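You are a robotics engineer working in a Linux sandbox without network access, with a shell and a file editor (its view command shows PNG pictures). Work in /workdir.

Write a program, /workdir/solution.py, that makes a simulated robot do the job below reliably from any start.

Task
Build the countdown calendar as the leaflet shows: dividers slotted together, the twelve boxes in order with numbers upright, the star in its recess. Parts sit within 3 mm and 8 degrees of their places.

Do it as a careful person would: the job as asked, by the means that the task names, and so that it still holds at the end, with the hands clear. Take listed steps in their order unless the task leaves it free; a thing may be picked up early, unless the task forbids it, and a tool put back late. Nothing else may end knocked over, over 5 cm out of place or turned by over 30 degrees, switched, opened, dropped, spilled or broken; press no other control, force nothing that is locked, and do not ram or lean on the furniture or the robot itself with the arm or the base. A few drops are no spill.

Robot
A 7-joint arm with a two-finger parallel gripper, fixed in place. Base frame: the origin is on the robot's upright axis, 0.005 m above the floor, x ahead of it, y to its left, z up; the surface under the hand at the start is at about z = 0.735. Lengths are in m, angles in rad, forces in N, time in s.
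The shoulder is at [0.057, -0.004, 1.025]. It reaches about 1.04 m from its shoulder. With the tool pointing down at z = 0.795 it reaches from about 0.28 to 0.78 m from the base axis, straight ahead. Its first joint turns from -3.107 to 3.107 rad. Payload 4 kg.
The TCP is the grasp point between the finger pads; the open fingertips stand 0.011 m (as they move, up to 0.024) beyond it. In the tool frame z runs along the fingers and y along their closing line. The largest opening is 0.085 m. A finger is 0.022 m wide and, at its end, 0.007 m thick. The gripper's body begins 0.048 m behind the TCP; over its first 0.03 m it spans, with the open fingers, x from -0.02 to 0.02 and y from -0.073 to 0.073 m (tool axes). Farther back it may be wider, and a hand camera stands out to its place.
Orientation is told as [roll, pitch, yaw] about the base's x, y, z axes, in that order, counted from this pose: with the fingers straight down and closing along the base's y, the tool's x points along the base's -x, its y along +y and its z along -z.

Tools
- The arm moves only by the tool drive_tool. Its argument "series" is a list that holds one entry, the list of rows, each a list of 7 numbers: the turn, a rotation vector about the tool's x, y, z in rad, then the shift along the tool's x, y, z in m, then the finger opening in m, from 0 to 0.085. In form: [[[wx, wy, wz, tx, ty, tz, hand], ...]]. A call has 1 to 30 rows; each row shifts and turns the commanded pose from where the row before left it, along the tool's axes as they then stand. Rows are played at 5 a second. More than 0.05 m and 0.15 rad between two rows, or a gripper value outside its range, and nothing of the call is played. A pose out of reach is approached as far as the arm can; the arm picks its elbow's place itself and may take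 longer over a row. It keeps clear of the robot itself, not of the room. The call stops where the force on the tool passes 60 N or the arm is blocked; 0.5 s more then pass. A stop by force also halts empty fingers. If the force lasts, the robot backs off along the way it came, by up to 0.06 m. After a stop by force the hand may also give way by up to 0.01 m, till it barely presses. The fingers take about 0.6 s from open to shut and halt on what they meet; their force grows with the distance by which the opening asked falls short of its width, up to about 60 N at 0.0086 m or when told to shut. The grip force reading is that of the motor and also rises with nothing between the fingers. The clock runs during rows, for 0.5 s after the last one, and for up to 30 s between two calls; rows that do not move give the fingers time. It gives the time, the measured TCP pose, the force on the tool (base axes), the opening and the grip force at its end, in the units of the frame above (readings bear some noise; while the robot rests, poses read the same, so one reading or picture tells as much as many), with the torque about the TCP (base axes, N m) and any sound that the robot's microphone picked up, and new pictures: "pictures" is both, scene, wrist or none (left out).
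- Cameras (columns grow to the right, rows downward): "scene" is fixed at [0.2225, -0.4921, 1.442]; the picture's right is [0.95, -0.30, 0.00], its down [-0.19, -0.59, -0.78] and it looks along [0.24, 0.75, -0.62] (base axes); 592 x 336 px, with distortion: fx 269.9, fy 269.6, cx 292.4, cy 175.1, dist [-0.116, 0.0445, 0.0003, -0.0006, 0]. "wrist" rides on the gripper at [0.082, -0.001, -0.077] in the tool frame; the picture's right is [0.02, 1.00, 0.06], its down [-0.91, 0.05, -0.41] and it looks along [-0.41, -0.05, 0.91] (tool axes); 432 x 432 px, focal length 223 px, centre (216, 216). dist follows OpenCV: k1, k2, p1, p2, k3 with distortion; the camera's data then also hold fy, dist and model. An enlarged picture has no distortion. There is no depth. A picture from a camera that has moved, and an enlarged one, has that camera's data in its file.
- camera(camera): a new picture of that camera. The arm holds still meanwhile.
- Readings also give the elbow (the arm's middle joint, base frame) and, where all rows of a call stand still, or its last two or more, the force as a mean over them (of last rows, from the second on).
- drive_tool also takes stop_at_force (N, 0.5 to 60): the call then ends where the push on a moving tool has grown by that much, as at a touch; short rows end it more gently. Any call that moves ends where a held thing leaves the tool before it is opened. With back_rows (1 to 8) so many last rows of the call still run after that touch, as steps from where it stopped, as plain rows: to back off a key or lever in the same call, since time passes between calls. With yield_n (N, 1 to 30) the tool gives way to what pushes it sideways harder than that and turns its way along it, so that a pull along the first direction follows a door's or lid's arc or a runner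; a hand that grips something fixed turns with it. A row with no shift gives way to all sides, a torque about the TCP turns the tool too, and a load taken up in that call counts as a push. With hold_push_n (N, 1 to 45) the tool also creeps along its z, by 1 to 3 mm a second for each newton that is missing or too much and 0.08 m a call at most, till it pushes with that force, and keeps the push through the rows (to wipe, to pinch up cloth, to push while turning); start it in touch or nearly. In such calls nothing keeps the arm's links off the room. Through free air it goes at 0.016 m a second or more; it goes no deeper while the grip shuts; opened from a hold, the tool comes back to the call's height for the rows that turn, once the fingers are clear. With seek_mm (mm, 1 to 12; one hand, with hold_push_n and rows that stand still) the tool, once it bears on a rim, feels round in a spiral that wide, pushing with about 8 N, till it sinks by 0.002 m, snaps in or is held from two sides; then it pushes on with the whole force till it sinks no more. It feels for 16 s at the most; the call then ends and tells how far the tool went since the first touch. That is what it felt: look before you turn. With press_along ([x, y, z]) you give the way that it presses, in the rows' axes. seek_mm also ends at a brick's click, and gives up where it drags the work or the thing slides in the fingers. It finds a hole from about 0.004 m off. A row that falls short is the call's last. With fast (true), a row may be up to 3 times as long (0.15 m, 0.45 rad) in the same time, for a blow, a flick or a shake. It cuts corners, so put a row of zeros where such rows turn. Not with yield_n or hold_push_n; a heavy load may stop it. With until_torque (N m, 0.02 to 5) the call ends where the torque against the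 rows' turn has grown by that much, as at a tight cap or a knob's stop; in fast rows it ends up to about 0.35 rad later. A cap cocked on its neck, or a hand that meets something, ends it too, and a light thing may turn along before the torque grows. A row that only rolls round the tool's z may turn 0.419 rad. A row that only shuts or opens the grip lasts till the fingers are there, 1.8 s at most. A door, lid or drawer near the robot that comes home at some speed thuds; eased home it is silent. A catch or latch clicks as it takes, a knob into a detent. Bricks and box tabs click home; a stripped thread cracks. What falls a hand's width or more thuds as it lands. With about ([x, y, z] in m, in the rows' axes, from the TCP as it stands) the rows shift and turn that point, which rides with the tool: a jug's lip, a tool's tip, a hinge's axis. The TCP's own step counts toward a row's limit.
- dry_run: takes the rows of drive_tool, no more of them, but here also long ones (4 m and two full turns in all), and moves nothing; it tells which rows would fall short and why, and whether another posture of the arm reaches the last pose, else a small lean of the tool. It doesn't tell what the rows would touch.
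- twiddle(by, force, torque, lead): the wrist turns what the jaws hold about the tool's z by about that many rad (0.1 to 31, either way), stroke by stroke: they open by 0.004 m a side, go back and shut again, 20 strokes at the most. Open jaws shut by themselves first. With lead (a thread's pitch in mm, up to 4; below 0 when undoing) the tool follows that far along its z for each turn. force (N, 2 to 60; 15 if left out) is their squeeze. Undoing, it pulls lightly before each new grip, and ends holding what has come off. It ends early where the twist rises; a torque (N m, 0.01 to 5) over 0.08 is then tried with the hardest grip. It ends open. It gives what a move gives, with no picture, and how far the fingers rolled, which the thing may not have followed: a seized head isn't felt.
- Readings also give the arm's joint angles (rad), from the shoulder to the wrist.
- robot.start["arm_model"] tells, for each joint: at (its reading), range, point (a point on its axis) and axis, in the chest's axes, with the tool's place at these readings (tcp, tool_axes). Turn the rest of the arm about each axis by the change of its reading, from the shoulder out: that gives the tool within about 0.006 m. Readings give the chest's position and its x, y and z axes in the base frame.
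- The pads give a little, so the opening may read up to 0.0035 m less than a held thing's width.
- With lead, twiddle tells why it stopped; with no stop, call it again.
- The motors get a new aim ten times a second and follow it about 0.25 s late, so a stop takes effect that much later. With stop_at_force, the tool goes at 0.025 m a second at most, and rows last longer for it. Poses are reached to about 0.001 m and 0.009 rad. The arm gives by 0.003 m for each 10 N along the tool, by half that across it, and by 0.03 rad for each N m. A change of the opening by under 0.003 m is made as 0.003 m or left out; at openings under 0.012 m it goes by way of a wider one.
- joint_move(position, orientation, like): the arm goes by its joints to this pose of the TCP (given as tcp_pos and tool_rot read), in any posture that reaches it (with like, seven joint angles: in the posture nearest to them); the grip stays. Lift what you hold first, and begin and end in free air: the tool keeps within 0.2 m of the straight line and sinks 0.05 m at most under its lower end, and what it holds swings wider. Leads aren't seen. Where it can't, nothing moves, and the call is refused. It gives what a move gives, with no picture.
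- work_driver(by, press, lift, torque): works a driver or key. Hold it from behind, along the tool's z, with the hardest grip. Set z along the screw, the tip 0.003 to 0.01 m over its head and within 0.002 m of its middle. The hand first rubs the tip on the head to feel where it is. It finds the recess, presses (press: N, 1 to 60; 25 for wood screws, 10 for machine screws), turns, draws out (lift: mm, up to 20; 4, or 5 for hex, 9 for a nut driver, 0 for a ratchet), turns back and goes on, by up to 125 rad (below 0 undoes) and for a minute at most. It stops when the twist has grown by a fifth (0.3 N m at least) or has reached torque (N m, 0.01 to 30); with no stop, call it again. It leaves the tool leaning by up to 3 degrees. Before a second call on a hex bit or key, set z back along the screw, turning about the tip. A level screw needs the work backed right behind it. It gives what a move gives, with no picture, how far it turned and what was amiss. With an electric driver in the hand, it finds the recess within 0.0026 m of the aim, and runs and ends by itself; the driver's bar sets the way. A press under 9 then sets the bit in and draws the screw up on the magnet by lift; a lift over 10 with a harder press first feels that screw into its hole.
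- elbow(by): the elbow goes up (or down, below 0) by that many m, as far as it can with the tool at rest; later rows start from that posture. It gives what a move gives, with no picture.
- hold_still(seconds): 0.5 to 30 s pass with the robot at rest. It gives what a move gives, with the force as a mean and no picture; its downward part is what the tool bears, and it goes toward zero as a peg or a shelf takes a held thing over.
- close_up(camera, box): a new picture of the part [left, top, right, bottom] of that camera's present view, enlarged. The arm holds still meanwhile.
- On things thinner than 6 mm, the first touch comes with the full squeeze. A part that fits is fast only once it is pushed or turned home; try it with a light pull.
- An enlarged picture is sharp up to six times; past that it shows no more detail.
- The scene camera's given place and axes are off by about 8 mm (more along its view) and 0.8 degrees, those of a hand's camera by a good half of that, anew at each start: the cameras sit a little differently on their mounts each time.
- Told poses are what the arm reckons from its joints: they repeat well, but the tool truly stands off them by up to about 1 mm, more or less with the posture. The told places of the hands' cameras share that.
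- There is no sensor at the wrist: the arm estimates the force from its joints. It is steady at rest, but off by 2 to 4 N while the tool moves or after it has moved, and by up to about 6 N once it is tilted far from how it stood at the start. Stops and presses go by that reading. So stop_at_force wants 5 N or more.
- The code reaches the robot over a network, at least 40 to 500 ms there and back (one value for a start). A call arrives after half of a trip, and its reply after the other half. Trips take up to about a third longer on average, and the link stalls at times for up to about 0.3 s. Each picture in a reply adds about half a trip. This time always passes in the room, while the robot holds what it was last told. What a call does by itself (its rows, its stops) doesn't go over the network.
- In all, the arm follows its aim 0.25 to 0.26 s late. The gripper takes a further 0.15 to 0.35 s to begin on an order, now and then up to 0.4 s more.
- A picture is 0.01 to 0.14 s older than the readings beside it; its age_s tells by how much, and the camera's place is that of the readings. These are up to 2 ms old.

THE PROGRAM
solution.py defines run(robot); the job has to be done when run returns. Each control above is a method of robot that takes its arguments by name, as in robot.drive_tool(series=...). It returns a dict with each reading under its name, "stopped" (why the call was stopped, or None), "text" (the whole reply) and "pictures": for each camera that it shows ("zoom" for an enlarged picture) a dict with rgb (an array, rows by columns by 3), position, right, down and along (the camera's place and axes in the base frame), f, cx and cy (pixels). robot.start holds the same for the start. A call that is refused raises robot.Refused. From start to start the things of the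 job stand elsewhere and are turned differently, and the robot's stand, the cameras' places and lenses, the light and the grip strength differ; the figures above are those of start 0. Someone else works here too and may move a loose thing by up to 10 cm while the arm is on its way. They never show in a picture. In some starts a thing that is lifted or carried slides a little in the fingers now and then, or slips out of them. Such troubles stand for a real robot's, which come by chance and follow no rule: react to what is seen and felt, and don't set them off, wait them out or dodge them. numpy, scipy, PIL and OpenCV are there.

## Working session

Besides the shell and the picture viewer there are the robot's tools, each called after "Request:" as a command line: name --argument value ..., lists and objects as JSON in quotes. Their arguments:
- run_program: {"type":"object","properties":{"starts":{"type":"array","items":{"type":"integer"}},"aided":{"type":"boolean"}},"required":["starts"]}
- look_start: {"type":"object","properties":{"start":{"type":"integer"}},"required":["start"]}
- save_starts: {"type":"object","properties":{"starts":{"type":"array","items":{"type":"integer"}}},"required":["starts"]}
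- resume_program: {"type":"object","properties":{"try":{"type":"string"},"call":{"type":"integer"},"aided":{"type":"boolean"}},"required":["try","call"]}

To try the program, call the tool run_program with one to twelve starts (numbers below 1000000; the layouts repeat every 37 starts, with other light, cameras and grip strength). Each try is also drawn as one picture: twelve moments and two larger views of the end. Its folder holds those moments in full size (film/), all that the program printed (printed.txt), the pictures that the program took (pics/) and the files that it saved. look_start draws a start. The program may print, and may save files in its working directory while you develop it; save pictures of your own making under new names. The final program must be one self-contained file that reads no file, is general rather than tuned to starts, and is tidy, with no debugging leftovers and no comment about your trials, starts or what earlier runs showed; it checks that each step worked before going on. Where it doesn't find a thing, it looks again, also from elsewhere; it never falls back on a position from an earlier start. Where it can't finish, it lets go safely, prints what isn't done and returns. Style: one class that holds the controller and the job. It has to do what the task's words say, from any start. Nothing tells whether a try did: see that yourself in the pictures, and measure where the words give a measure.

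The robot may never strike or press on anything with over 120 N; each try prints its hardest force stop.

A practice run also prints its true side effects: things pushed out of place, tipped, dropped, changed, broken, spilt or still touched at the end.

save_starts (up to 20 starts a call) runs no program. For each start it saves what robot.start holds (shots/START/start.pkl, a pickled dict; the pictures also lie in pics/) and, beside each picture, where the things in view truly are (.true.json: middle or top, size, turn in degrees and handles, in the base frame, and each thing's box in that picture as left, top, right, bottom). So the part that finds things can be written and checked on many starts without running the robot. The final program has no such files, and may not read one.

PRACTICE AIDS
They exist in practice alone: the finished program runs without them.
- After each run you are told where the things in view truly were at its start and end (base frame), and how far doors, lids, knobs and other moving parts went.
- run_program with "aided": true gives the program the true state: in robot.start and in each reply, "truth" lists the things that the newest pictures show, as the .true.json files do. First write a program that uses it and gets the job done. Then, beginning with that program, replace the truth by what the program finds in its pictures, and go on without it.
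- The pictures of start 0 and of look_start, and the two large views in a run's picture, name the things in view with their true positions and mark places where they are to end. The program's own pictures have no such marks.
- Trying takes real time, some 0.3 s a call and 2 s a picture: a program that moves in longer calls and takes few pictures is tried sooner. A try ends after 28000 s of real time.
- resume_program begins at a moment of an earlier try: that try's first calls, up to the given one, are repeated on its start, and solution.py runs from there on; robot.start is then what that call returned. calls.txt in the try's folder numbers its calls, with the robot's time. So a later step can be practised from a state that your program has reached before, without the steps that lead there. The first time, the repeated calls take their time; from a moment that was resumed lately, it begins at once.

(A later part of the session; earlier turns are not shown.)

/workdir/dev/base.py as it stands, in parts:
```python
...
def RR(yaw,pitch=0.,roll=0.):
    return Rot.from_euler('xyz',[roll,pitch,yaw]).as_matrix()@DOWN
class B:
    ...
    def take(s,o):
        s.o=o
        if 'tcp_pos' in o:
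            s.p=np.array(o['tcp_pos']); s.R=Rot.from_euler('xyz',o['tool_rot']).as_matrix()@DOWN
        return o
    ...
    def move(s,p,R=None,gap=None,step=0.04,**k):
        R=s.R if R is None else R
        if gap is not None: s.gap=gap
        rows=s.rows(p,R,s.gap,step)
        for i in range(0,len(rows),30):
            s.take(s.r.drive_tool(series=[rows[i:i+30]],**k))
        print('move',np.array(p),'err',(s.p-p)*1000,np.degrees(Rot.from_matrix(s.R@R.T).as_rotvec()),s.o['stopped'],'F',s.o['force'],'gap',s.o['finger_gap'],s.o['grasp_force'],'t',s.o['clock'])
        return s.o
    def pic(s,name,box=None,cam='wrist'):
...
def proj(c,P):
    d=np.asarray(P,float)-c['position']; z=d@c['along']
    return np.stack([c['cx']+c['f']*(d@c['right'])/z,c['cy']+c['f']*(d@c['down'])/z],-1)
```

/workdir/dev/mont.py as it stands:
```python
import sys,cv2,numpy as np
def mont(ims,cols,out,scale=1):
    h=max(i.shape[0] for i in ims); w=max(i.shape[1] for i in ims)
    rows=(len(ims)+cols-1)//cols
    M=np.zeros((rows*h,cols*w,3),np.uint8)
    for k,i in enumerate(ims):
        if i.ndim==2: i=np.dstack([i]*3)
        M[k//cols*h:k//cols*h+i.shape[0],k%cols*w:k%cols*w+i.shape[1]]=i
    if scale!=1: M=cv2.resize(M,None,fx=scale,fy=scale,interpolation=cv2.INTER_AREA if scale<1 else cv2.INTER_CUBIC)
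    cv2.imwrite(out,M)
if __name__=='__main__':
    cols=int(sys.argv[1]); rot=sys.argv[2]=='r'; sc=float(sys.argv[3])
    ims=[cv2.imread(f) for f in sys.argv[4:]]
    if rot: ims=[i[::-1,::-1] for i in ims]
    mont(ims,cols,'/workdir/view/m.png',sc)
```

View /workdir/view/m.png

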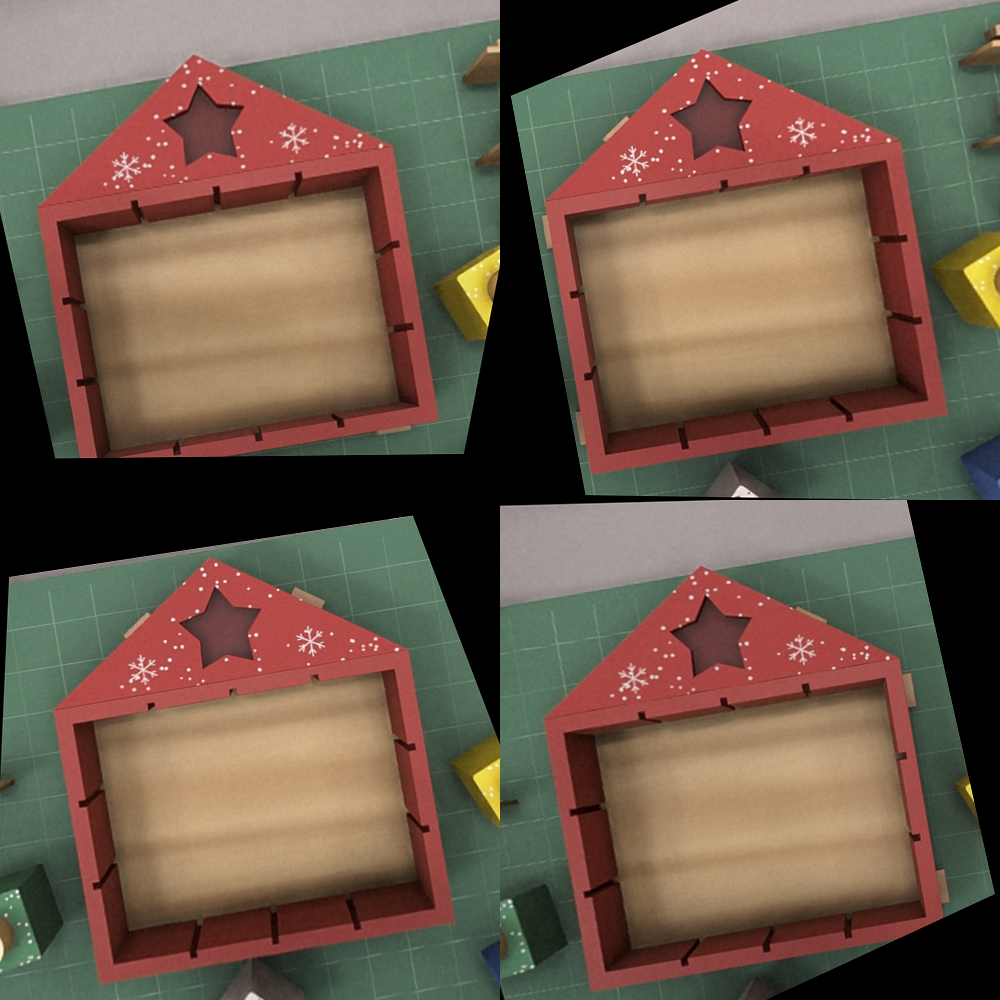

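```bash
cd /workdir; cat > dev/fit.py <<'E'
import pickle,glob,cv2,numpy as np,sys
sys.path.insert(0,'/workdir/dev')
from mont import mont
from base import *
from scipy.optimize import least_squares
from scipy.ndimage import gaussian_filter1d
def sample(img,uv):
    sh=uv.shape[:-1]; u=(uv.reshape(sh[0],-1,2)-0.5).astype('f')
    return cv2.remap(img,u[...,0],u[...,1],cv2.INTER_LINEAR,borderMode=cv2.BORDER_REPLICATE).reshape(*sh,-1)
def seg(a,b,n,m=0.1):
    a=np.array(a,float);b=np.array(b,float); t=np.linspace(m,1-m,n)[:,None] if n>1 else np.array([[.5]])
    d=(b-a)/np.linalg.norm(b-a)
    return np.hstack([a+(b-a)*t,np.tile(d,(n,1))])
def edges(img,uv,nrm,rng,col=None):
    t=np.arange(-rng-3,rng+3.01,0.25); tan=nrm[:,::-1]*[1,-1]
    pr=np.mean([sample(img,uv[:,None]+nrm[:,None]*t[None,:,None]+k*tan[:,None]) for k in(-1,0,1)],0)
    g=np.linalg.norm(gaussian_filter1d(pr,2.5,axis=1,order=1),axis=2)*4
    sc=g.copy()
    if col is not None:
        like=np.exp(-(np.linalg.norm(pr-col,axis=2)/40)**2)
        sc=np.sqrt(g)*np.roll(like,8,1)
    pk=(g>=np.roll(g,1,1))&(g>np.roll(g,-1,1))&(np.abs(t)<=rng)
    sc=sc*pk; i=sc.argmax(1); r=np.arange(len(i))
    a,b,c=g[r,i-1],g[r,i],g[r,i+1]; off=0.5*(a-c)/np.minimum(a-2*b+c,-1e-6)
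    ok=(sc[r,i]>0.5)&(b>4)&(uv.min(1)>3)&(uv.max(1)<429)
    return uv+nrm*(t[i]+off*0.25)[:,None],ok
def pj(c,P,dp=np.zeros(6)):
    A=np.stack([c['right'],c['down'],c['along']],1)
    pos=c['position']+A@dp[:3]; A=A@Rot.from_rotvec(dp[3:6]).as_matrix()
    q=(P-pos)@A
    return q[...,:2]/q[...,2:]*c['f']*(1+(dp[6] if len(dp)>6 else 0))+[c['cx'],c['cy']]
def normals(c,P,D,dp):
    uv=pj(c,P,dp); t=pj(c,P+D*1e-4,dp)-uv; t/=np.linalg.norm(t,axis=1)[:,None]
    return uv,t[:,::-1]*[-1,1]
def star(R,r,cy=0,z=0):
    a=np.pi/2+np.arange(10)*np.pi/5; q=np.where(np.arange(10)%2,r,R)
    return np.stack([q*np.cos(a),cy+q*np.sin(a),a*0+z],1)
def poly(V,n,m=0.1): return np.vstack([seg(V[i],V[(i+1)%len(V)],n,m) for i in range(len(V))])
E
cat > dev/geo2.py <<'E'
from fit import *
def model(g):
    A,B_,a,b,G,S,R,r=g[:8]
    return np.vstack([poly([[-A,-B_,0],[A,-B_,0],[A,B_,0],[0,G,0],[-A,B_,0]],16),poly([[-a,-b,0],[-a,b,0],[a,b,0],[a,-b,0]],12,1/24),poly(star(R,r,S)[::-1],3,.25)])
C=[pickle.load(open(f,'rb')) for f in sorted(glob.glob('/workdir/runs/005_start0/tray??_0.pkl'))]
for c in C: c['img']=c['rgb'].astype('f')
g=np.array([89.5,69,80.5,60,130,92,21.5,12])/1000
pose=np.array([0.520,0.185,0.773,0.175])
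def world(g,pose):
    M=model(g); R=Rot.from_euler('z',pose[3]-np.pi/2).as_matrix()
    return M[:,:3]@R.T+pose[:3],M[:,3:]@R.T
dps=[np.zeros(6) for c in C]; obs=[None]*len(C)
for rng in (16,10,5,3,2,2):
    P,D=world(g,pose)
    for k,c in enumerate(C):
        uv,n=normals(c,P,D,dps[k]); 
        px=c['img'].reshape(-1,3); m=(px[:,0]>1.8*px[:,1])&(px[:,0]>130); col=np.median(px[m],0)
        e,ok=edges(c['img'],uv,n,rng,col); obs[k]=(e,n,ok)
        dps[k]=least_squares(lambda d:np.r_[((pj(c,P,d)-e)*n).sum(1)[ok],d*(100 if rng>4 else 0)],dps[k],loss='cauchy',f_scale=rng/6,x_scale=0.001).x
    if rng<=5:
        def f(x):
            P,D=world(np.r_[g[0],x[:7]],pose)
            return np.concatenate([((pj(c,P,x[7+6*k:13+6*k])-e)*n).sum(1)[ok] for k,(c,(e,n,ok)) in enumerate(zip(C,obs))])
        s=least_squares(f,np.r_[g[1:],np.ravel(dps)],loss='cauchy',f_scale=0.3,x_scale=0.001); g[1:]=s.x[:7]; dps=list(s.x[7:].reshape(-1,6))
        print(rng,g*1000,np.median(np.abs(s.fun)),len(s.fun))
for use,ff in ((range(13),0),(range(13),1),([0,1,2,3,6,7,9,10,12],0)):
    def f(x):
        P,D=world(g*x[4],x[:4])
        return np.concatenate([((pj(C[k],P,np.r_[x[5:11],x[11]*ff])-obs[k][0])*obs[k][1]).sum(1)[obs[k][2]] for k in use]+[x[5:]*30])
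    s=least_squares(f,np.r_[pose,1,np.zeros(7)],loss='soft_l1',f_scale=0.5,x_scale=0.001); x=s.x
    print(x[:5],x[5:]*1000,np.median(np.abs(s.fun)),g*x[4]*1000)
    for k,c in enumerate(C):
        e,n,ok=obs[k]
        t=least_squares(lambda p:((pj(c,world(g*x[4],p)[0],np.r_[x[5:11],x[11]*ff])-e)*n).sum(1)[ok],x[:4],loss='cauchy',f_scale=0.3,x_scale=0.001)
        print(k,((t.x-x[:4])*1000).round(2),np.median(np.abs(t.fun)).round(3),c['q'])
    if len(use)==13 and not ff: pickle.dump((g*x[4],x),open('/workdir/dev/cal0.pkl','wb'))
E
cd dev; python3 geo2.py
```

```text
5 [ 89.5     68.918   81.0814  60.5037 130.7384  94.1276  21.9673  12.6129] 0.08388688629049952 1977
3 [ 89.5     68.9152  81.0759  60.5015 130.7357  94.1233  21.946   12.6037] 0.08323950186427437 1968
2 [ 89.5     68.9145  81.0764  60.5008 130.7394  94.1243  21.9466  12.6044] 0.08207589119791815 1967
2 [ 89.5     68.9147  81.0763  60.5009 130.7381  94.1232  21.9459  12.6031] 0.08221348178577162 1967
[0.517  0.182  0.7728 0.1743 1.0051] [-5.9719 -0.4368  0.5968  3.0343  7.4521 -2.3348  0.    ] 0.21254953240324098 [ 89.9561  69.2659  81.4895  60.8092 131.4044  94.6029  22.0577  12.6673]
0 [ 0.28 -0.36  0.23  0.06] 0.095 [-0.094, 0.857, -0.97, 1.251, 0.686, 1.368, 2.313]
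1 [-0.05 -0.01  0.03  0.12] 0.07 [-0.045, 0.702, -1.038, 1.018, 0.599, 1.693, 2.354]
2 [-0.01 -0.13  0.04  0.1 ] 0.083 [-0.079, 0.78, -0.792, 1.278, 0.55, 1.3, 1.632]
3 [-0.09  0.17  0.23 -0.34] 0.084 [-0.063, 0.717, -0.675, 1.339, 0.452, 1.241, 1.11]
4 [0.28 0.12 0.4  0.02] 0.132 [0.487, 0.881, -0.443, 1.066, 0.716, 1.607, 0.796]
5 [-0.23  0.11 -0.22 -0.04] 0.086 [-0.637, 1.011, -0.953, 1.333, 0.18, 1.161, 1.628]
6 [ 0.04  0.17 -0.28 -0.02] 0.107 [0.014, 0.616, -0.475, 1.44, 0.295, 1.155, 0.407]
7 [ 0.21 -0.02 -0.03  0.49] 0.095 [0.161, 0.548, -0.274, 1.504, 0.157, 1.108, -0.325]
8 [-0.02 -0.04 -0.23 -1.02] 0.116 [1.325, 0.356, 1.002, 2.468, 0.887, -0.171, -1.218]
9 [ 0.01 -0.12 -0.    0.32] 0.077 [0.298, 0.538, -0.124, 1.503, 0.07, 1.101, -1.1]
10 [-0.07  0.21  0.05 -0.01] 0.086 [0.443, 0.569, 0.059, 1.442, -0.031, 1.127, -1.74]
11 [-0.07  0.06 -0.2   0.37] 0.101 [-0.021, 0.604, -0.096, 1.48, -0.375, 1.155, -1.244]
12 [-0.26  0.06  0.22 -0.26] 0.068 [0.557, 0.63, 0.271, 1.347, -0.166, 1.187, -2.438]
[0.517  0.182  0.7729 0.1744 1.0057] [-5.9745 -0.4375  0.5973  2.9053  7.4647 -2.4078 -0.774 ] 0.21340431724309275 [ 90.0138  69.3103  81.5418  60.8482 131.4886  94.6635  22.0718  12.6754]
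0 [ 0.28 -0.36  0.22  0.09] 0.101 [-0.094, 0.857, -0.97, 1.251, 0.686, 1.368, 2.313]
1 [-0.05 -0.01  0.03  0.12] 0.072 [-0.045, 0.702, -1.038, 1.018, 0.599, 1.693, 2.354]
2 [-0.01 -0.13  0.03  0.12] 0.086 [-0.079, 0.78, -0.792, 1.278, 0.55, 1.3, 1.632]
3 [-0.09  0.17  0.23 -0.31] 0.083 [-0.063, 0.717, -0.675, 1.339, 0.452, 1.241, 1.11]
4 [0.28 0.11 0.38 0.1 ] 0.129 [0.487, 0.881, -0.443, 1.066, 0.716, 1.607, 0.796]
5 [-0.23  0.11 -0.21 -0.05] 0.085 [-0.637, 1.011, -0.953, 1.333, 0.18, 1.161, 1.628]
6 [ 0.03  0.16 -0.28  0.01] 0.109 [0.014, 0.616, -0.475, 1.44, 0.295, 1.155, 0.407]
7 [ 0.21 -0.02 -0.02  0.48] 0.096 [0.161, 0.548, -0.274, 1.504, 0.157, 1.108, -0.325]
8 [-0.02 -0.04 -0.23 -1.03] 0.117 [1.325, 0.356, 1.002, 2.468, 0.887, -0.171, -1.218]
9 [ 0.01 -0.11  0.01  0.28] 0.078 [0.298, 0.538, -0.124, 1.503, 0.07, 1.101, -1.1]
10 [-0.07  0.21  0.06 -0.04] 0.086 [0.443, 0.569, 0.059, 1.442, -0.031, 1.127, -1.74]
11 [-0.06  0.06 -0.2   0.33] 0.103 [-0.021, 0.604, -0.096, 1.48, -0.375, 1.155, -1.244]
12 [-0.25  0.07  0.22 -0.3 ] 0.071 [0.557, 0.63, 0.271, 1.347, -0.166, 1.187, -2.438]
[0.5171 0.182  0.7265 0.1748 1.005 ] [ -2.9031 -19.342   42.9359   2.9025   7.4162  -2.8316   0.    ] 0.16416920579390773 [ 89.9447  69.2571  81.4792  60.8015 131.3877  94.5909  22.0549  12.6657]
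0 [ 0.15 -0.08  0.17 -0.  ] 0.094 [-0.094, 0.857, -0.97, 1.251, 0.686, 1.368, 2.313]
1 [ 0.   -0.01  0.    0.05] 0.068 [-0.045, 0.702, -1.038, 1.018, 0.599, 1.693, 2.354]
2 [ 0.08 -0.15 -0.01  0.06] 0.083 [-0.079, 0.78, -0.792, 1.278, 0.55, 1.3, 1.632]
3 [-0.1   0.03  0.19 -0.4 ] 0.083 [-0.063, 0.717, -0.675, 1.339, 0.452, 1.241, 1.11]
4 [  3.73 -21.64   5.95  -0.04] 0.126 [0.487, 0.881, -0.443, 1.066, 0.716, 1.607, 0.796]
5 [-4.58 26.06  7.87 -0.07] 0.087 [-0.637, 1.011, -0.953, 1.333, 0.18, 1.161, 1.628]
6 [ 0.04  0.12 -0.32 -0.1 ] 0.107 [0.014, 0.616, -0.475, 1.44, 0.295, 1.155, 0.407]
7 [ 0.09 -0.02 -0.08  0.37] 0.093 [0.161, 0.548, -0.274, 1.504, 0.157, 1.108, -0.325]
8 [25.54  3.61  7.66 -1.06] 0.115 [1.325, 0.356, 1.002, 2.468, 0.887, -0.171, -1.218]
9 [-0.01 -0.07 -0.05  0.22] 0.079 [0.298, 0.538, -0.124, 1.503, 0.07, 1.101, -1.1]
10 [-0.01  0.18  0.   -0.08] 0.088 [0.443, 0.569, 0.059, 1.442, -0.031, 1.127, -1.74]
11 [-4.27 17.72  3.42  0.29] 0.11 [-0.021, 0.604, -0.096, 1.48, -0.375, 1.155, -1.244]
12 [-0.49 -0.07  0.17 -0.33] 0.065 [0.557, 0.63, 0.271, 1.347, -0.166, 1.187, -2.438]
```

```bash
cd /workdir; cat > dev/geo3.py <<'E'
from fit import *
g0,x0=pickle.load(open('/workdir/dev/cal0.pkl','rb')); dp=x0[5:11]
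def load(pats):
    C=[pickle.load(open(f,'rb')) for p in pats for f in sorted(glob.glob('/workdir/runs/'+p))]
    for c in C: c['img']=c['rgb'].astype('f')
    return C
def circ(r,z,n=40):
    a=np.arange(n)*2*np.pi/n; return np.stack([r*np.cos(a),r*np.sin(a),a*0+z,-np.sin(a),np.cos(a),a*0],1)
ims=[]
def fit(C,model,x,rngs=(14,8,4,3,2),vis=None):
    x=np.array(x,float); n0=len(x); x=np.r_[x,np.zeros(3*len(C))]
    def world(x,k):
        M=model(x[4:n0]); R=Rot.from_euler('z',x[3]).as_matrix(); return M[:,:3]@R.T+x[:3]+x[n0+3*k:n0+3*k+3],M[:,3:]@R.T
    for rng in rngs:
        obs=[]
        for k,c in enumerate(C):
            P,D=world(x,k); uv,n=normals(c,P,D,dp); e,ok=edges(c['img'],uv,n,rng)
            if vis is not None:
                low=P[:,2]<x[2]+vis; out=np.cross(D,[0,0,1]); ok&=~low|(((c['position']-P)*out).sum(1)>0.03)
            obs.append((e,n,ok))
        f=lambda x:np.concatenate([((pj(c,world(x,k)[0],dp)-e)*n).sum(1)[ok] for k,(c,(e,n,ok)) in enumerate(zip(C,obs))]+[x[n0:]*300])
        s=least_squares(f,x,loss='cauchy',f_scale=rng/6,x_scale=0.001); x=s.x
    print((x[:n0]*1000).round(2),(x[n0:]*1000).round(1),np.median(np.abs(s.fun)))
    for k,c in enumerate(C[:4]):
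        im=c['rgb'][:,:,::-1].copy()
        for u in pj(c,world(x,k)[0],dp): cv2.circle(im,tuple((u*16-8).astype(int)),16,(255,0,255),-1,cv2.LINE_AA,4)
        ims.append(im)
sq=lambda h,z:poly([[-h,-h,z],[h,-h,z],[h,h,z],[-h,h,z]],12)
fit(load(['005*/parts??_1.pkl']),lambda g:np.vstack([circ(g[0],0),sq(g[1],-g[2]),sq(g[1],-g[3])]),[.53,.047,.78,np.radians(33),.0098,.0185,.012,.039],vis=-0.02)
fit(load(['005*/parts??_3.pkl']),lambda g:np.vstack([circ(g[0],0),sq(g[1],-g[2]),sq(g[1],-g[3])]),[.545,-.044,.78,np.radians(-83),.0098,.0185,.012,.039],vis=-0.02)
ims=ims[:4]
fit(load(['005*/parts??_2.pkl','004*/starzz.pkl']),lambda g:np.vstack([poly(star(g[0],g[1]),6),poly(star(g[0],g[1],0,-g[2]),6)]),[.56,-.162,.757,np.radians(145),.0195,.011,.016],vis=-0.005)
R=Rot.from_euler('z',x0[3]-np.pi/2).as_matrix()
fit(load(['005*/tray??_1.pkl','004*/leafz01.pkl']),lambda g:np.vstack([poly(star(g[0],g[1])[::-1],6),poly(star(g[0],g[1],0,-g[2])[::-1],6)]),[*(x0[:3]+R@[0,g0[5],0]),x0[3]-np.pi/2,.022,.0127,.005],rngs=(8,4,3),vis=-0.002)
print(x0[:3]+R@[0,g0[5],0])
mont(ims,4,'/workdir/view/m.png',0.75)
fit(load(['005*/tray??_0.pkl']),lambda g:np.vstack([poly([[-g[0],-g[1],z],[-g[0],g[1],z],[g[0],g[1],z],[g[0],-g[1],z]],12,1/24) for z in (0,-g[2])]),[*x0[:3],x0[3]-np.pi/2,g0[2],g0[3],.028],rngs=(3,2,2),vis=-0.002)
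E
cd dev; python3 geo3.py
```

```text
[530.39  46.68 779.99 577.27  10.25  18.65  11.33  39.49] [-0.7  0.   0.5  0.1  0.1 -0.4  0.2 -0.   0.   0.2  0.  -0.2  0.  -0.1  0.1] 0.127287582181216
[  545.12   -45.18   780.03 -1452.17    10.32    18.67    11.33    39.24] [-0.7 -0.1  0.1  0.1  0.   0.1  0.1  0.  -0.   0.2  0.2 -0.2  0.1 -0.2  0. ] 0.11048087495840501
[ 561.17 -161.77  757.62 2531.68   20.61   11.74   16.57] [-0.6  0.3  0.8  0.3 -0.8 -0.4  0.2 -0.9 -1.4  0.7  0.3 -0.  -0.1  0.1  0.7 -0.5  0.5 -0.1] 0.19027876477621958
[  610.06   198.31   773.09 -1396.28    22.19    12.71     4.52] [ 0.2 -0.1  0.3 -0.1  0.3  0.2 -0.1  0.   0.2  0.3  0.1  0.2 -0.   0.1 -0.2  0.1  0.3 -0.2 -0.3 -0.9 -0.4] 0.10031542460133586
[0.6102 0.1984 0.7728]
[  516.98   182.02   772.73 -1396.59    81.52    60.82    27.74] [ 0.3 -0.4  0.2 -0.1 -0.1 -0.  -0.  -0.1 -0.  -0.1  0.1  0.2  0.3  0.1  0.4 -0.3  0.1 -0.3  0.1  0.1 -0.3  0.3 -0.   0.  -0.1 -0.1 -0.1  0.  -0.1 -0.  -0.1  0.2  0.1 -0.1  0.1 -0.2 -0.3  0.1  0.2] 0.08642879415004884
```

View /workdir/view/m.png

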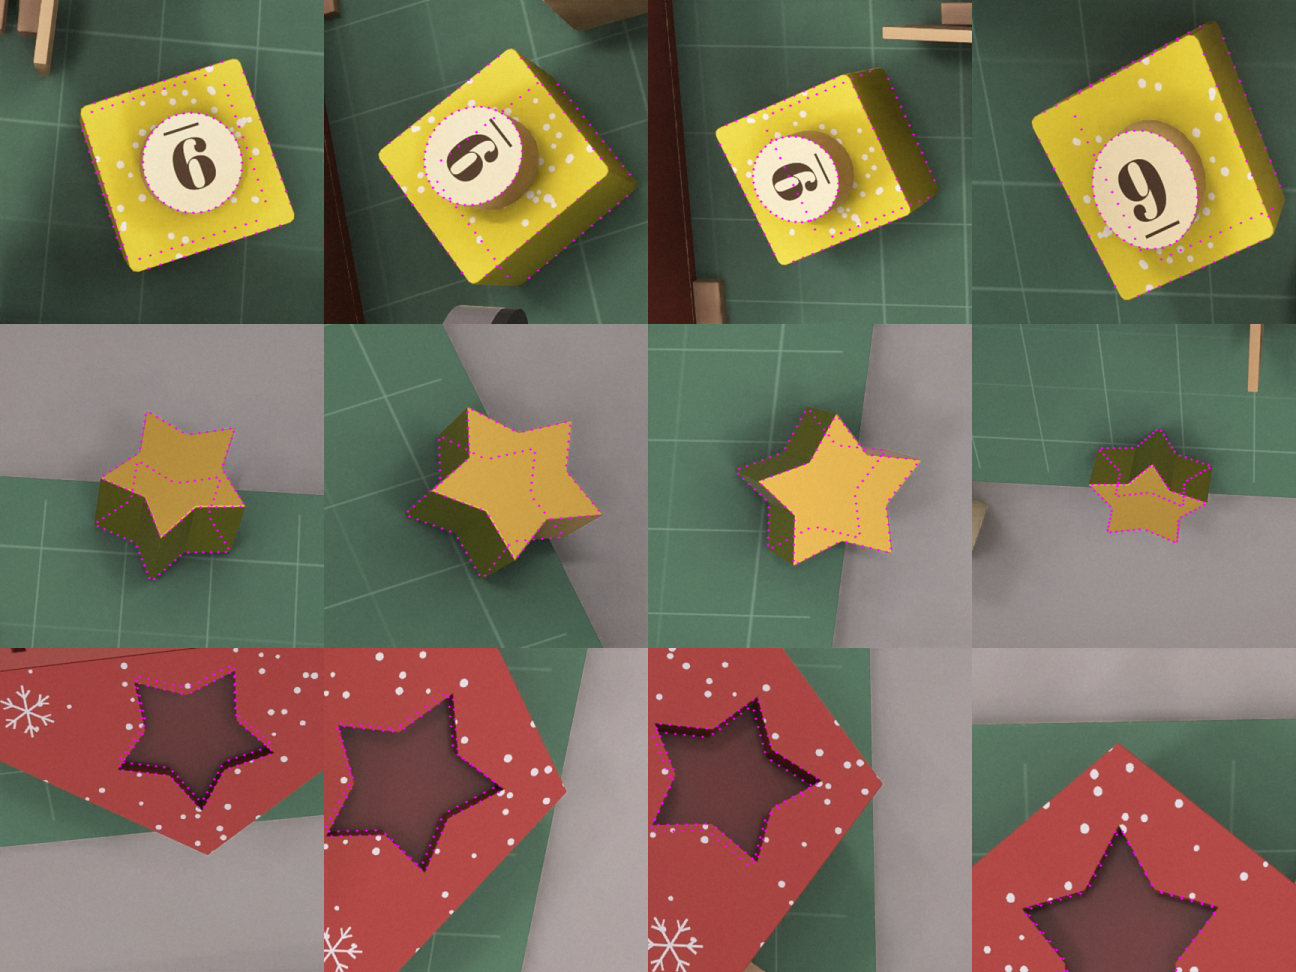

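```bash
cd /workdir
cat dev/base.py > solution.py; cat >> solution.py <<'E'
def run(robot):
    b=B(robot)
    def rows(rs,**k):
        b.take(robot.drive_tool(series=[[list(map(float,r))+[b.gap] for r in rs]],**k))
        print('   rows',b.p,b.o['tool_rot'],b.o['force'],b.o['wrist_torque'],b.o['finger_gap'],b.o['grasp_force'],b.o['stopped'])
    Z=[0]*6
    def fine(p,R):
        b.move(p,R); rows([Z])
        for i in range(3):
            rv=Rot.from_matrix(b.R.T@R).as_rotvec(); d=b.R.T@(p-b.p)
            print('fine',d*1000,rv*1000)
            if np.abs(d[:2]).max()<0.00015 and np.abs(rv).max()<0.0012: break
            rows([[*rv,d[0],d[1],d[2]-0.003],[0,0,0,0,0,0.003],Z])
    T=np.array([0.517,0.182,0.7728]); a=0.1743; V=np.array([np.cos(a),np.sin(a),0]); U=np.array([V[1],-V[0],0]); s=0.94; up=np.array([0,0,1.])
    Rt=RR(a-np.pi/2)
    fine(T+up*0.06,Rt)
    print('hysteresis')
    for ax in (3,4,5):
        for sg in (1,-1):
            r=np.zeros(6); r[ax]=sg*0.01; rows([r,Z,-r,Z,Z])
    def zoom(name,Q,h=36):
        c=b.pic(name); u=np.clip(proj(c,Q).round(),h,432-h); b.pic(name+'z',[u[0]-h,u[1]-h,u[0]+h,u[1]+h])
    b.move(T+up*0.03+V*0.0207,Rt); rows([Z]); zoom('groove',T-U*0.083+V*0.0207)
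    b.move(T+up*0.1,Rt,0.014)
    for k,(P,yaw,Q,Rq,L) in enumerate([((0.517,0.401),96,T+V*0.022*s,Rt,.085),((0.603,0.419),104,T-V*0.022*s,Rt,.085),((0.612,-0.013),98,T,RR(a-np.pi),.064)]):
        R=RR(np.radians(yaw-180)); P=np.array([*P,0.7787])
        b.move(P+up*0.1,R,0.014); b.move(P+up*0.03,R); zoom(f'hover{k}',P-up*0.01+R[:,0]*0.0414)
        b.move(P,R,step=0.01); b.pic(f'around{k}')
        b.gap=0.; rows([Z,Z,Z]); b.pic(f'shut{k}')
        b.move(P+up*0.06,R,step=0.02); zoom(f'held{k}',b.p-up*0.01+R[:,0]*0.05,100)
        b.move(Q+up*0.06,Rq)
        fine(Q+up*(0.01+0.0282+0.003),Rq); zoom(f'over{k}',b.p-up*0.01+Rq[:,0]*L,50)
        for i in range(3):
            rows([[0,0,0,0,0,0.002]]*5,stop_at_force=8)
            if b.o['stopped']: print(b.o['text']); break
        zoom(f'in{k}',b.p-up*0.01+Rq[:,0]*L,50)
        b.gap=0.014; rows([Z,Z,Z]); b.move(Q+up*0.1); b.pic(f'done{k}')
E
```

```text
(no output)
```

Request:
run_program --starts '[0]'

```text
start 0: the program ran to its end; ended at 97 s after 94 calls; force stops 0; side effects: none; picture: runs/006_start0/film.png
truly, at the start (base frame, m): long divider middle [0.517, 0.401, 0.754], turned 96.0 degrees; long divider middle [0.603, 0.419, 0.754], turned 104.0 degrees; short divider middle [0.576, -0.029, 0.754], turned 98.0 degrees; short divider middle [0.612, -0.013, 0.754], turned 98.0 degrees; short divider middle [0.654, -0.006, 0.754], turned 94.0 degrees; green countdown box middle [0.456, 0.314, 0.76], turned -71.0 degrees; white countdown box middle [0.402, 0.18, 0.76], turned -125.0 degrees; gold countdown box middle [0.431, -0.067, 0.76], turned 112.0 degrees; pink countdown box middle [0.358, 0.377, 0.76], turned -42.0 degrees; blue countdown box middle [0.422, 0.031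, 0.76], turned 29.0 degrees; red countdown box middle [0.545, -0.044, 0.76], turned -83.0 degrees; teal countdown box middle [0.313, 0.398, 0.758], turned 37.0 degrees; cream countdown box middle [0.48, -0.214, 0.754], turned -13.0 degrees; yellow countdown box middle [0.53, 0.047, 0.76], turned 33.0 degrees; purple countdown box middle [0.451, 0.501, 0.76], turned 16.0 degrees; silver countdown box middle [0.449, 0.373, 0.76], turned 138.0 degrees
truly, at the end (base frame, m): long divider middle [0.528, 0.18, 0.76], turned 94.0 degrees; long divider middle [0.496, 0.179, 0.758], turned 100.0 degrees; short divider middle [0.576, -0.029, 0.754], turned 98.0 degrees; short divider middle [0.516, 0.183, 0.775], turned 10.0 degrees; short divider middle [0.654, -0.006, 0.754], turned 94.0 degrees; green countdown box middle [0.456, 0.314, 0.76], turned -71.0 degrees; white countdown box middle [0.402, 0.18, 0.76], turned -125.0 degrees; gold countdown box middle [0.431, -0.067, 0.76], turned 112.0 degrees; pink countdown box middle [0.358, 0.377, 0.76], turned -42.0 degrees; blue countdown box middle [0.422, 0.031, 0.76], turned 29.0 degrees; red countdown box middle [0.545, -0.044, 0.76], turned -83.0 degrees; teal countdown box middle [0.313, 0.398, 0.758], turned 37.0 degrees; cream countdown box middle [0.48, -0.214, 0.754], turned -13.0 degrees; yellow countdown box middle [0.53, 0.047, 0.76], turned 33.0 degrees; purple countdown box middle [0.451, 0.501, 0.76], turned 16.0 degrees; silver countdown box middle [0.449, 0.373, 0.76], turned 138.0 degrees
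0 t 73.6
move [ 0.612  -0.013   0.8087] err [ 0.4 -1.7  0.7] [ 0.0161 -0.1135  0.1243] None F [-1.6, 0.2, 0.1] gap 0.0139 0.0 t 75.5
move [ 0.612  -0.013   0.7787] err [-0.9  0.2 -0.8] [0.     0.     0.1243] None F [-1.8, -0.4, 1.7] gap 0.0139 0.1 t 77.4
   rows [ 0.6112 -0.0129  0.7782] [0.0, 0.0, -1.428] [-1.8, -0.2, 1.8] [-0.05, -0.35, 0.01] 0.0029 54.6 None
move [ 0.612  -0.013   0.8387] err [-0.2 -0.3  0.1] [ 0.0157 -0.1135 -0.2767] None F [-0.1, -0.9, -1.4] gap 0.0029 54.6 t 80.8
move [0.517  0.182  0.8328] err [0.1 0.4 0.2] [-0.3219  0.176   0.0173] None F [-1.7, -0.5, 1.4] gap 0.0029 53.7 t 84.3
move [0.517 0.182 0.814] err [ 0.1 -0.2 -0.6] [ 0.1892 -0.083   0.0169] None F [-2.7, -2.2, 0.6] gap 0.0029 53.9 t 85.3
   rows [0.517  0.1818 0.8136] [-0.003, 0.002, -2.967] [-2.8, -2.2, 0.8] [0.28, -0.29, -0.1] 0.0029 53.7 None
fine [ 0.0355 -0.1982 -0.3993] [-3.0003 -1.9996  0.2957]
   rows [0.5174 0.1818 0.8139] [-0.003, 0.002, -2.967] [-2.6, -0.9, 0.1] [0.14, -0.21, -0.05] 0.0029 54.4 None
fine [-0.359  -0.2667 -0.0999] [-3.0003 -1.9996  0.2957]
   rows [0.5172 0.182  0.8139] [0.003, -0.003, -2.967] [-1.1, -0.4, -0.2] [0.04, -0.05, -0.08] 0.0029 53.8 None
fine [-0.1973 -0.0344 -0.0995] [3.0004 2.9996 0.2972]
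   rows [0.5165 0.1826 0.8142] [0.003, -0.003, -2.967] [0.2, -0.8, -0.3] [0.23, 0.19, -0.01] 0.0029 54.2 None
   rows [0.5169 0.1821 0.8047] [0.003, -0.003, -2.967] [-0.7, -0.4, 0.4] [0.11, -0.14, -0.03] 0.0029 54.3 None
   rows [0.517  0.1821 0.7986] [0.003, -0.003, -2.967] [-0.8, -0.8, 2.0] [0.01, -0.1, 0.05] 0.0029 54.3 stopped in row 5: the force on the tool changed by as much as was asked; the commanded pose now lies on the row's line, as far along as the tool got
clock: 93.8
tcp_pos: [0.517, 0.1821, 0.7986]
tool_rot: [0.003, -0.003, -2.967]
force: [-0.8, -0.8, 2.0]
wrist_torque: [0.01, -0.1, 0.05]
finger_gap: 0.0029
grasp_force: 54.3
joint angles: [0.264, 0.74, -0.183, 1.663, 0.185, 0.759, -0.36]
elbow: [0.3351, 0.0679, 1.3359]
joints allow a turn about the tool's z of: [3.665, -4.189]
chest position: [0.0, 0.0001, 1.0248]
chest axes: [[1.0, 0.0, 0.0], [0.0, 1.0, 0.0], [0.0, 0.0, 1.0]]
stopped in row 5: the force on the tool changed by as much as was asked; the commanded pose now lies on the row's line, as far along as the tool got
   rows [0.5171 0.182  0.7987] [-0.004, 0.002, -2.967] [-0.7, -1.5, 1.2] [0.1, -0.03, 0.11] 0.0139 0.1 None
move [0.517  0.182  0.8728] err [-0.5  0.2  0.1] [0. 0. 0.] None F [0.7, -1.5, 0.4] gap 0.0139 0.0 t 97.1
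```

```bash
cd /workdir/runs/006*; head -30 printed.txt; python3 ../../dev/mont.py 4 r 1 groovez.png hover0.png hover0z.png shut0.png held0z.png over0.png in0z.png done0.png over1.png over2.png in2.png done2.png
```

```text
move [0.517  0.182  0.8328] err [ 0.8 -0.7 -0.4] [ 0.     0.    -0.258] None F [-0.2, -1.2, 1.8] gap 0.0853 0.0 t 2.6
   rows [0.5173 0.1815 0.833 ] [0.002, 0.002, -1.398] [-1.0, -1.0, 1.8] [0.13, 0.04, -0.03] 0.0853 0.1 None
fine [ 0.5437 -0.21    0.2007] [ 2.0015 -1.9985 -1.5057]
   rows [0.5164 0.1821 0.8325] [0.002, 0.002, -1.396] [-0.7, -1.2, 0.0] [0.29, -0.01, 0.03] 0.0853 0.1 None
fine [-0.2022  0.5741 -0.2993] [ 1.9995 -2.0005  0.4943]
   rows [0.5176 0.1827 0.8328] [-0.002, -0.007, -1.396] [-1.3, -0.4, 0.3] [0.11, -0.05, 0.0] 0.0853 0.1 None
fine [-0.585  -0.7126  0.0055] [-1.9983  7.0005  0.4893]
   rows [0.5172 0.1816 0.8331] [0.002, 0.002, -1.396] [-2.5, 0.0, 1.5] [0.05, -0.27, 0.01] 0.0853 0.0 None
hysteresis
   rows [0.5163 0.182  0.833 ] [0.002, 0.002, -1.396] [-1.1, 0.3, 0.2] [0.0, -0.11, -0.07] 0.0853 0.0 None
   rows [0.5166 0.1815 0.8331] [0.002, 0.002, -1.396] [-1.9, -0.5, -0.8] [-0.03, -0.36, -0.12] 0.0853 0.1 None
   rows [0.5165 0.1815 0.8326] [0.002, 0.002, -1.398] [-0.1, -1.3, 0.0] [0.26, 0.0, -0.12] 0.0853 0.0 None
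   rows [0.5168 0.1817 0.8327] [0.002, 0.002, -1.396] [-1.5, -1.2, -1.7] [0.17, -0.04, -0.12] 0.0853 0.1 None
   rows [0.5167 0.1817 0.8326] [0.002, 0.002, -1.396] [-0.2, 0.2, -1.1] [0.09, -0.1, -0.07] 0.0853 0.0 None
   rows [0.5166 0.1818 0.8329] [0.002, 0.002, -1.396] [-1.0, -0.9, 2.4] [0.18, -0.1, -0.01] 0.0853 0.1 None
move [0.5374 0.1856 0.8028] err [ 0.0136  0.1102 -0.9   ] [-0.2024  0.4879  0.0279] None F [-2.1, -0.9, 1.2] gap 0.0853 0.1 t 18.0
   rows [0.5372 0.1855 0.8023] [-0.007, -0.002, -1.396] [-2.2, -1.3, 1.5] [0.25, -0.4, -0.11] 0.0853 0.0 None
move [0.517  0.182  0.8728] err [ 0.1 -0.3  0.4] [ 0.1626 -0.2622  0.0282] None F [-0.3, -0.5, 0.1] gap 0.0145 0.1 t 20.8
move [0.517  0.401  0.8787] err [0.2 0.1 0.2] [0.084  0.2969 0.0047] None F [-0.2, -1.1, 0.8] gap 0.0145 0.1 t 23.5
move [0.517  0.401  0.8087] err [ 0.8 -0.1 -0.8] [-0.171  -0.0178 -0.1102] None F [0.5, 0.8, 0.5] gap 0.0145 0.1 t 25.3
move [0.517  0.401  0.7787] err [-0.5  0.5  1.4] [ 0.1829 -0.096   0.0042] None F [-2.1, 0.2, 0.1] gap 0.0145 0.1 t 27.7
   rows [0.5165 0.4015 0.7799] [0.002, 0.003, -1.466] [-2.0, 0.3, 0.1] [-0.06, -0.21, 0.0] 0.0029 54.4 None
move [0.517  0.401  0.8387] err [ 0.  -0.2 -0.3] [-0.1828  0.0962 -0.1104] None F [-0.4, 0.3, -1.2] gap 0.0029 54.5 t 31.3
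move [0.5374 0.1856 0.8328] err [ 1.0333  0.4137 -0.4   ] [-0.0928 -0.1329  0.2004] None F [-0.6, -0.3, 1.1] gap 0.0029 54.8 t 34.2
move [0.5374 0.1856 0.814 ] err [-0.5667 -0.1863 -0.3   ] [-0.0928 -0.1328  0.1431] None F [-2.1, -1.3, 2.0] gap 0.0029 54.9 t 35.9
   rows [0.5368 0.1855 0.8137] [0.002, -0.002, -1.393] [-2.1, -1.4, 1.8] [0.08, -0.27, 0.1] 0.0029 54.2 None
fine [-0.0159  0.5736 -0.2988] [2.0035 1.9965 3.4983]
   rows [0.5379 0.1849 0.8143] [0.0, 0.005, -1.399] [-1.4, -1.7, 0.1] [0.05, 0.06, -0.09] 0.0029 54.8 None
fine [ 0.7659 -0.4082  0.3038] [ 0.0063 -5.     -2.5037]
   rows [0.537  0.1862 0.814 ] [0.0, 0.005, -1.398] [-1.2, -1.9, -0.6] [0.21, -0.09, -0.1] 0.0029 55.0 None
```

View /workdir/view/m.png

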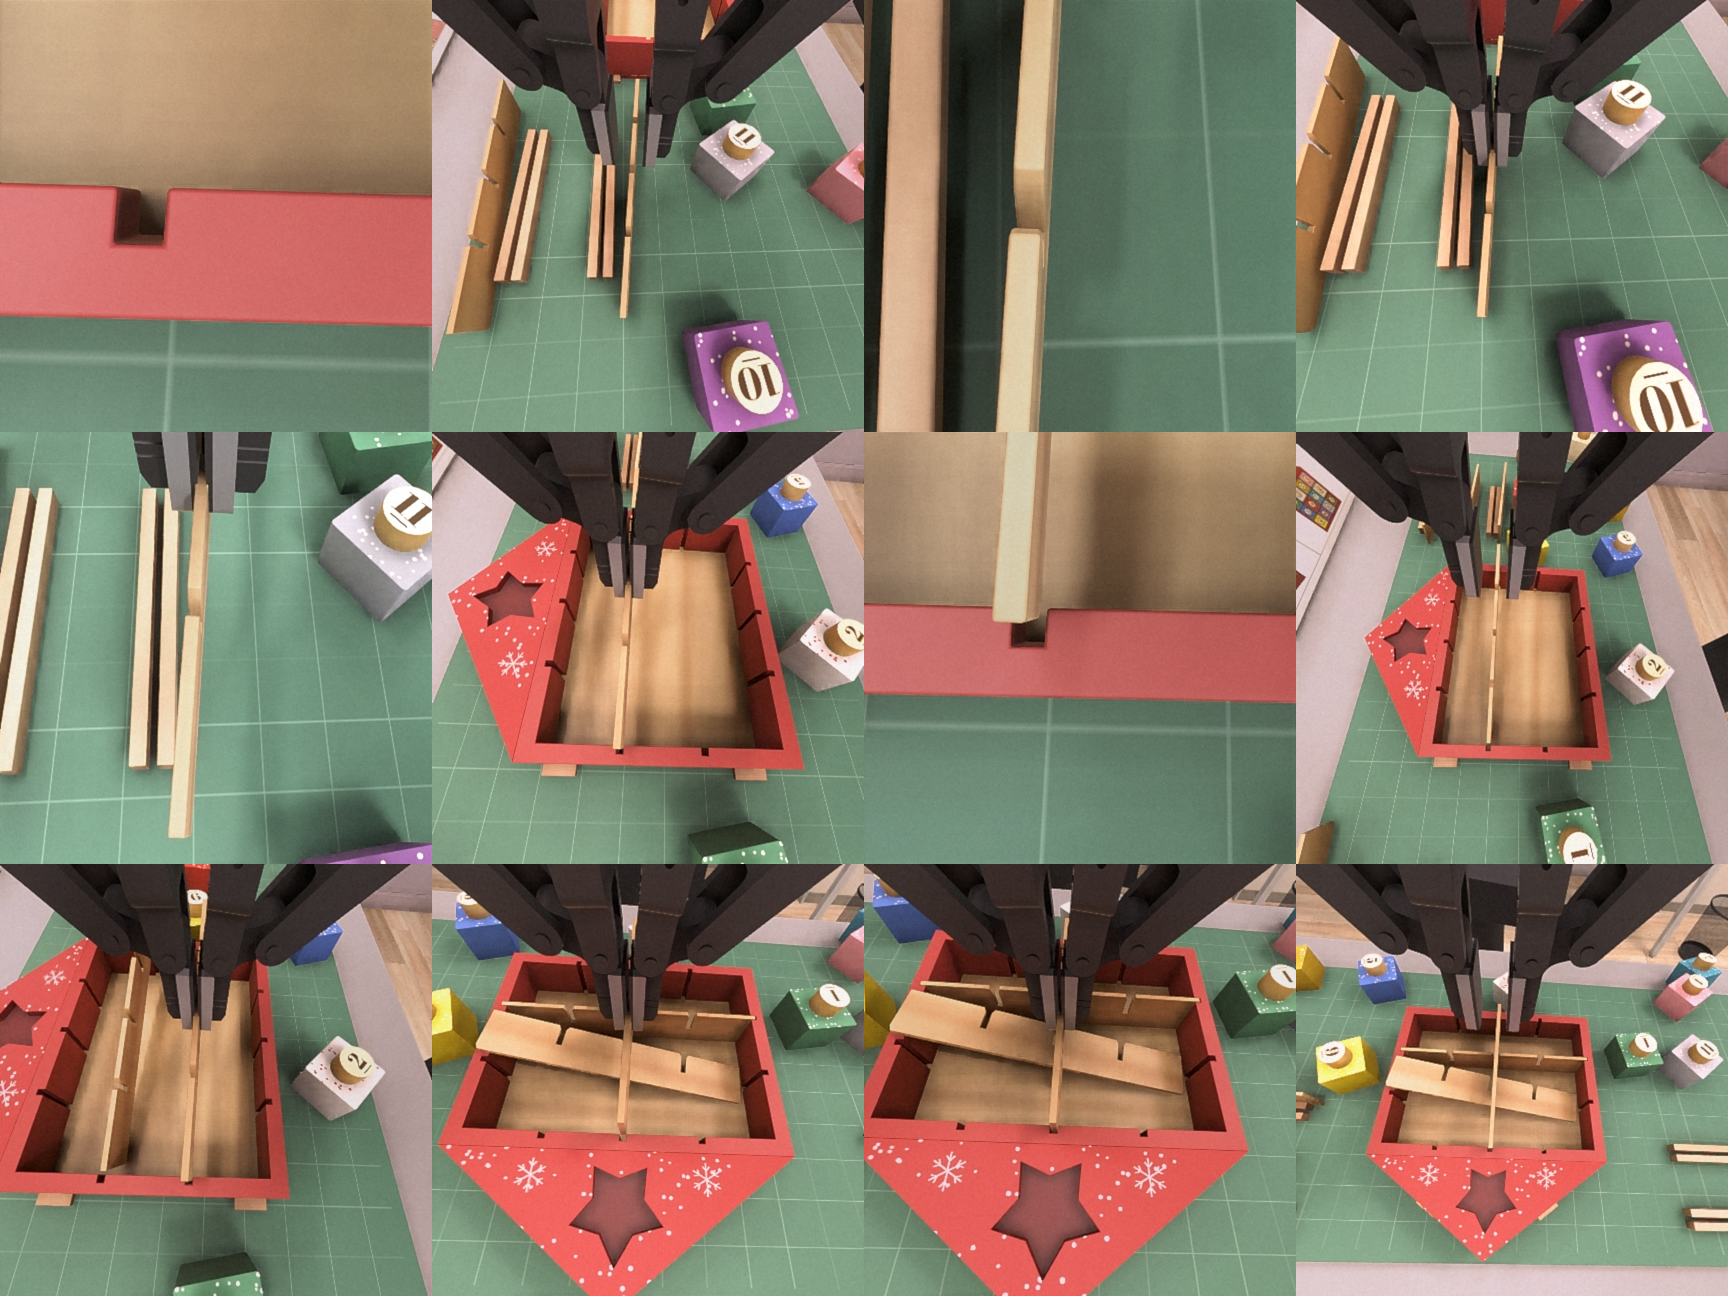

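```bash
cd /workdir/runs/006*; sed -n 31,75p printed.txt | grep -v -E '^(clock|tcp|tool|force|wrist|finger|grasp|joint|elbow|chest)' | cut -c1-220
```

```text
fine [-0.6676  0.2557 -0.0033] [ 0.0038 -5.     -1.5037]
   rows [0.5373 0.185  0.8141] [-0.005, -0.004, -1.398] [-0.6, -0.8, -1.1] [0.11, -0.02, -0.06] 0.0029 54.2 None
   rows [0.5377 0.1854 0.8098] [0.002, -0.014, -1.4] [-0.4, -0.9, 2.5] [-0.01, 0.07, 0.04] 0.0029 54.9 stopped in row 5: the force on the tool changed by as much as was asked; the commanded pose now lies on the row's lin
stopped in row 5: the force on the tool changed by as much as was asked; the commanded pose now lies on the row's line, as far along as the tool got
   rows [0.5378 0.1855 0.8099] [-0.003, -0.002, -1.401] [0.1, -0.8, 1.9] [0.13, 0.13, -0.06] 0.0139 0.1 None
move [0.5374 0.1856 0.8728] err [-0.4667 -0.3863 -0.1   ] [ 0.0194 -0.1129  0.0002] None F [-1.5, 0.0, -0.4] gap 0.0139 0.1 t 45.6
move [0.603  0.419  0.8787] err [-1.1  0.8 -1.3] [-0.139   0.0834  0.083 ] None F [-1.7, -0.3, 1.3] gap 0.0139 0.1 t 47.9
move [0.603  0.419  0.8087] err [ 0.4 -0.9  0.1] [0.     0.     0.0831] None F [0.1, -0.4, -0.2] gap 0.0139 0.1 t 49.0
move [0.603  0.419  0.7787] err [ 0.   0.4 -0.1] [0.     0.     0.0831] None F [-1.3, -2.5, 1.2] gap 0.0139 0.0 t 50.8
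   rows [0.6032 0.4194 0.7788] [0.0, 0.0, -1.325] [-1.1, -2.5, 1.3] [0.45, -0.18, -0.05] 0.0029 54.3 None
move [0.603  0.419  0.8387] err [-1.   0.2 -0.1] [-0.0278  0.1112  0.0831] None F [-0.5, 0.9, -1.9] gap 0.0029 54.3 t 54.0
move [0.4966 0.1784 0.8328] err [0.2667 0.3863 0.2   ] [ 0.2184 -0.2528 -0.2585] None F [1.1, -0.3, -0.3] gap 0.0029 54.1 t 56.6
move [0.4966 0.1784 0.814 ] err [ 0.3667 -0.7137 -0.2   ] [-0.3949 -0.0702  0.2003] None F [-1.4, -0.5, 0.4] gap 0.0029 55.2 t 57.4
   rows [0.497  0.1778 0.8141] [0.0, -0.005, -1.393] [-1.5, -0.4, 0.3] [-0.09, -0.13, -0.01] 0.0029 54.4 None
fine [ 0.6694 -0.2523  0.0967] [0.0087 5.     3.4963]
   rows [0.4965 0.179  0.8134] [-0.002, 0.002, -1.398] [-1.1, 0.3, 1.0] [-0.08, -0.07, -0.15] 0.0029 55.0 None
fine [-0.5993  0.0293 -0.6013] [-1.9985 -2.0015 -1.5017]
   rows [0.4965 0.1781 0.814 ] [-0.002, 0.002, -1.398] [-1.0, -1.1, 2.1] [0.27, -0.16, -0.12] 0.0029 54.2 None
fine [0.2861 0.1853 0.0002] [-1.9985 -2.0015 -1.5017]
   rows [0.4968 0.1784 0.8143] [0.005, -0.004, -1.398] [-1.2, 0.2, 0.5] [0.05, -0.3, -0.08] 0.0029 54.7 None
   rows [0.4965 0.1789 0.8042] [0.005, -0.004, -1.398] [-1.8, 0.4, 0.8] [-0.01, -0.26, 0.04] 0.0029 54.8 None
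   rows [0.4964 0.1788 0.7942] [0.005, -0.004, -1.398] [-1.1, -0.5, 1.7] [0.16, -0.13, 0.03] 0.0029 54.5 None
   rows [0.4964 0.179  0.7837] [0.005, -0.002, -1.398] [-1.3, 0.0, 0.9] [0.09, -0.2, 0.01] 0.0029 54.9 None
   rows [0.4963 0.179  0.7841] [0.005, -0.002, -1.398] [-1.6, -0.4, 0.9] [0.07, -0.18, 0.03] 0.0139 0.0 None
move [0.4966 0.1784 0.8728] err [ 0.5667 -0.9137  0.7   ] [0. 0. 0.] None F [-1.1, -1.0, -0.3] gap 0.0139 0.0 t 70.8
move [ 0.612  -0.013   0.8787] err [ 1.   2.2 -0.8] [0.0974 0.1295 0.1244] None F [0.1, -0.7, -0.4] gap 0.0139 0.0 t 73.6
move [ 0.612  -0.013   0.8087] err [ 0.4 -1.7  0.7] [ 0.0161 -0.1135  0.1243] None F [-1.6, 0.2, 0.1] gap 0.0139 0.0 t 75.5
move [ 0.612  -0.013   0.7787] err [-0.9  0.2 -0.8] [0.     0.     0.1243] None F [-1.8, -0.4, 1.7] gap 0.0139 0.1 t 77.4
   rows [ 0.6112 -0.0129  0.7782] [0.0, 0.0, -1.428] [-1.8, -0.2, 1.8] [-0.05, -0.35, 0.01] 0.0029 54.6 None
move [ 0.612  -0.013   0.8387] err [-0.2 -0.3  0.1] [ 0.0157 -0.1135 -0.2767] None F [-0.1, -0.9, -1.4] gap 0.0029 54.6 t 80.8
move [0.517  0.182  0.8328] err [0.1 0.4 0.2] [-0.3219  0.176   0.0173] None F [-1.7, -0.5, 1.4] gap 0.0029 53.7 t 84.3
move [0.517 0.182 0.814] err [ 0.1 -0.2 -0.6] [ 0.1892 -0.083   0.0169] None F [-2.7, -2.2, 0.6] gap 0.0029 53.9 t 85.3
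   rows [0.517  0.1818 0.8136] [-0.003, 0.002, -2.967] [-2.8, -2.2, 0.8] [0.28, -0.29, -0.1] 0.0029 53.7 None
```

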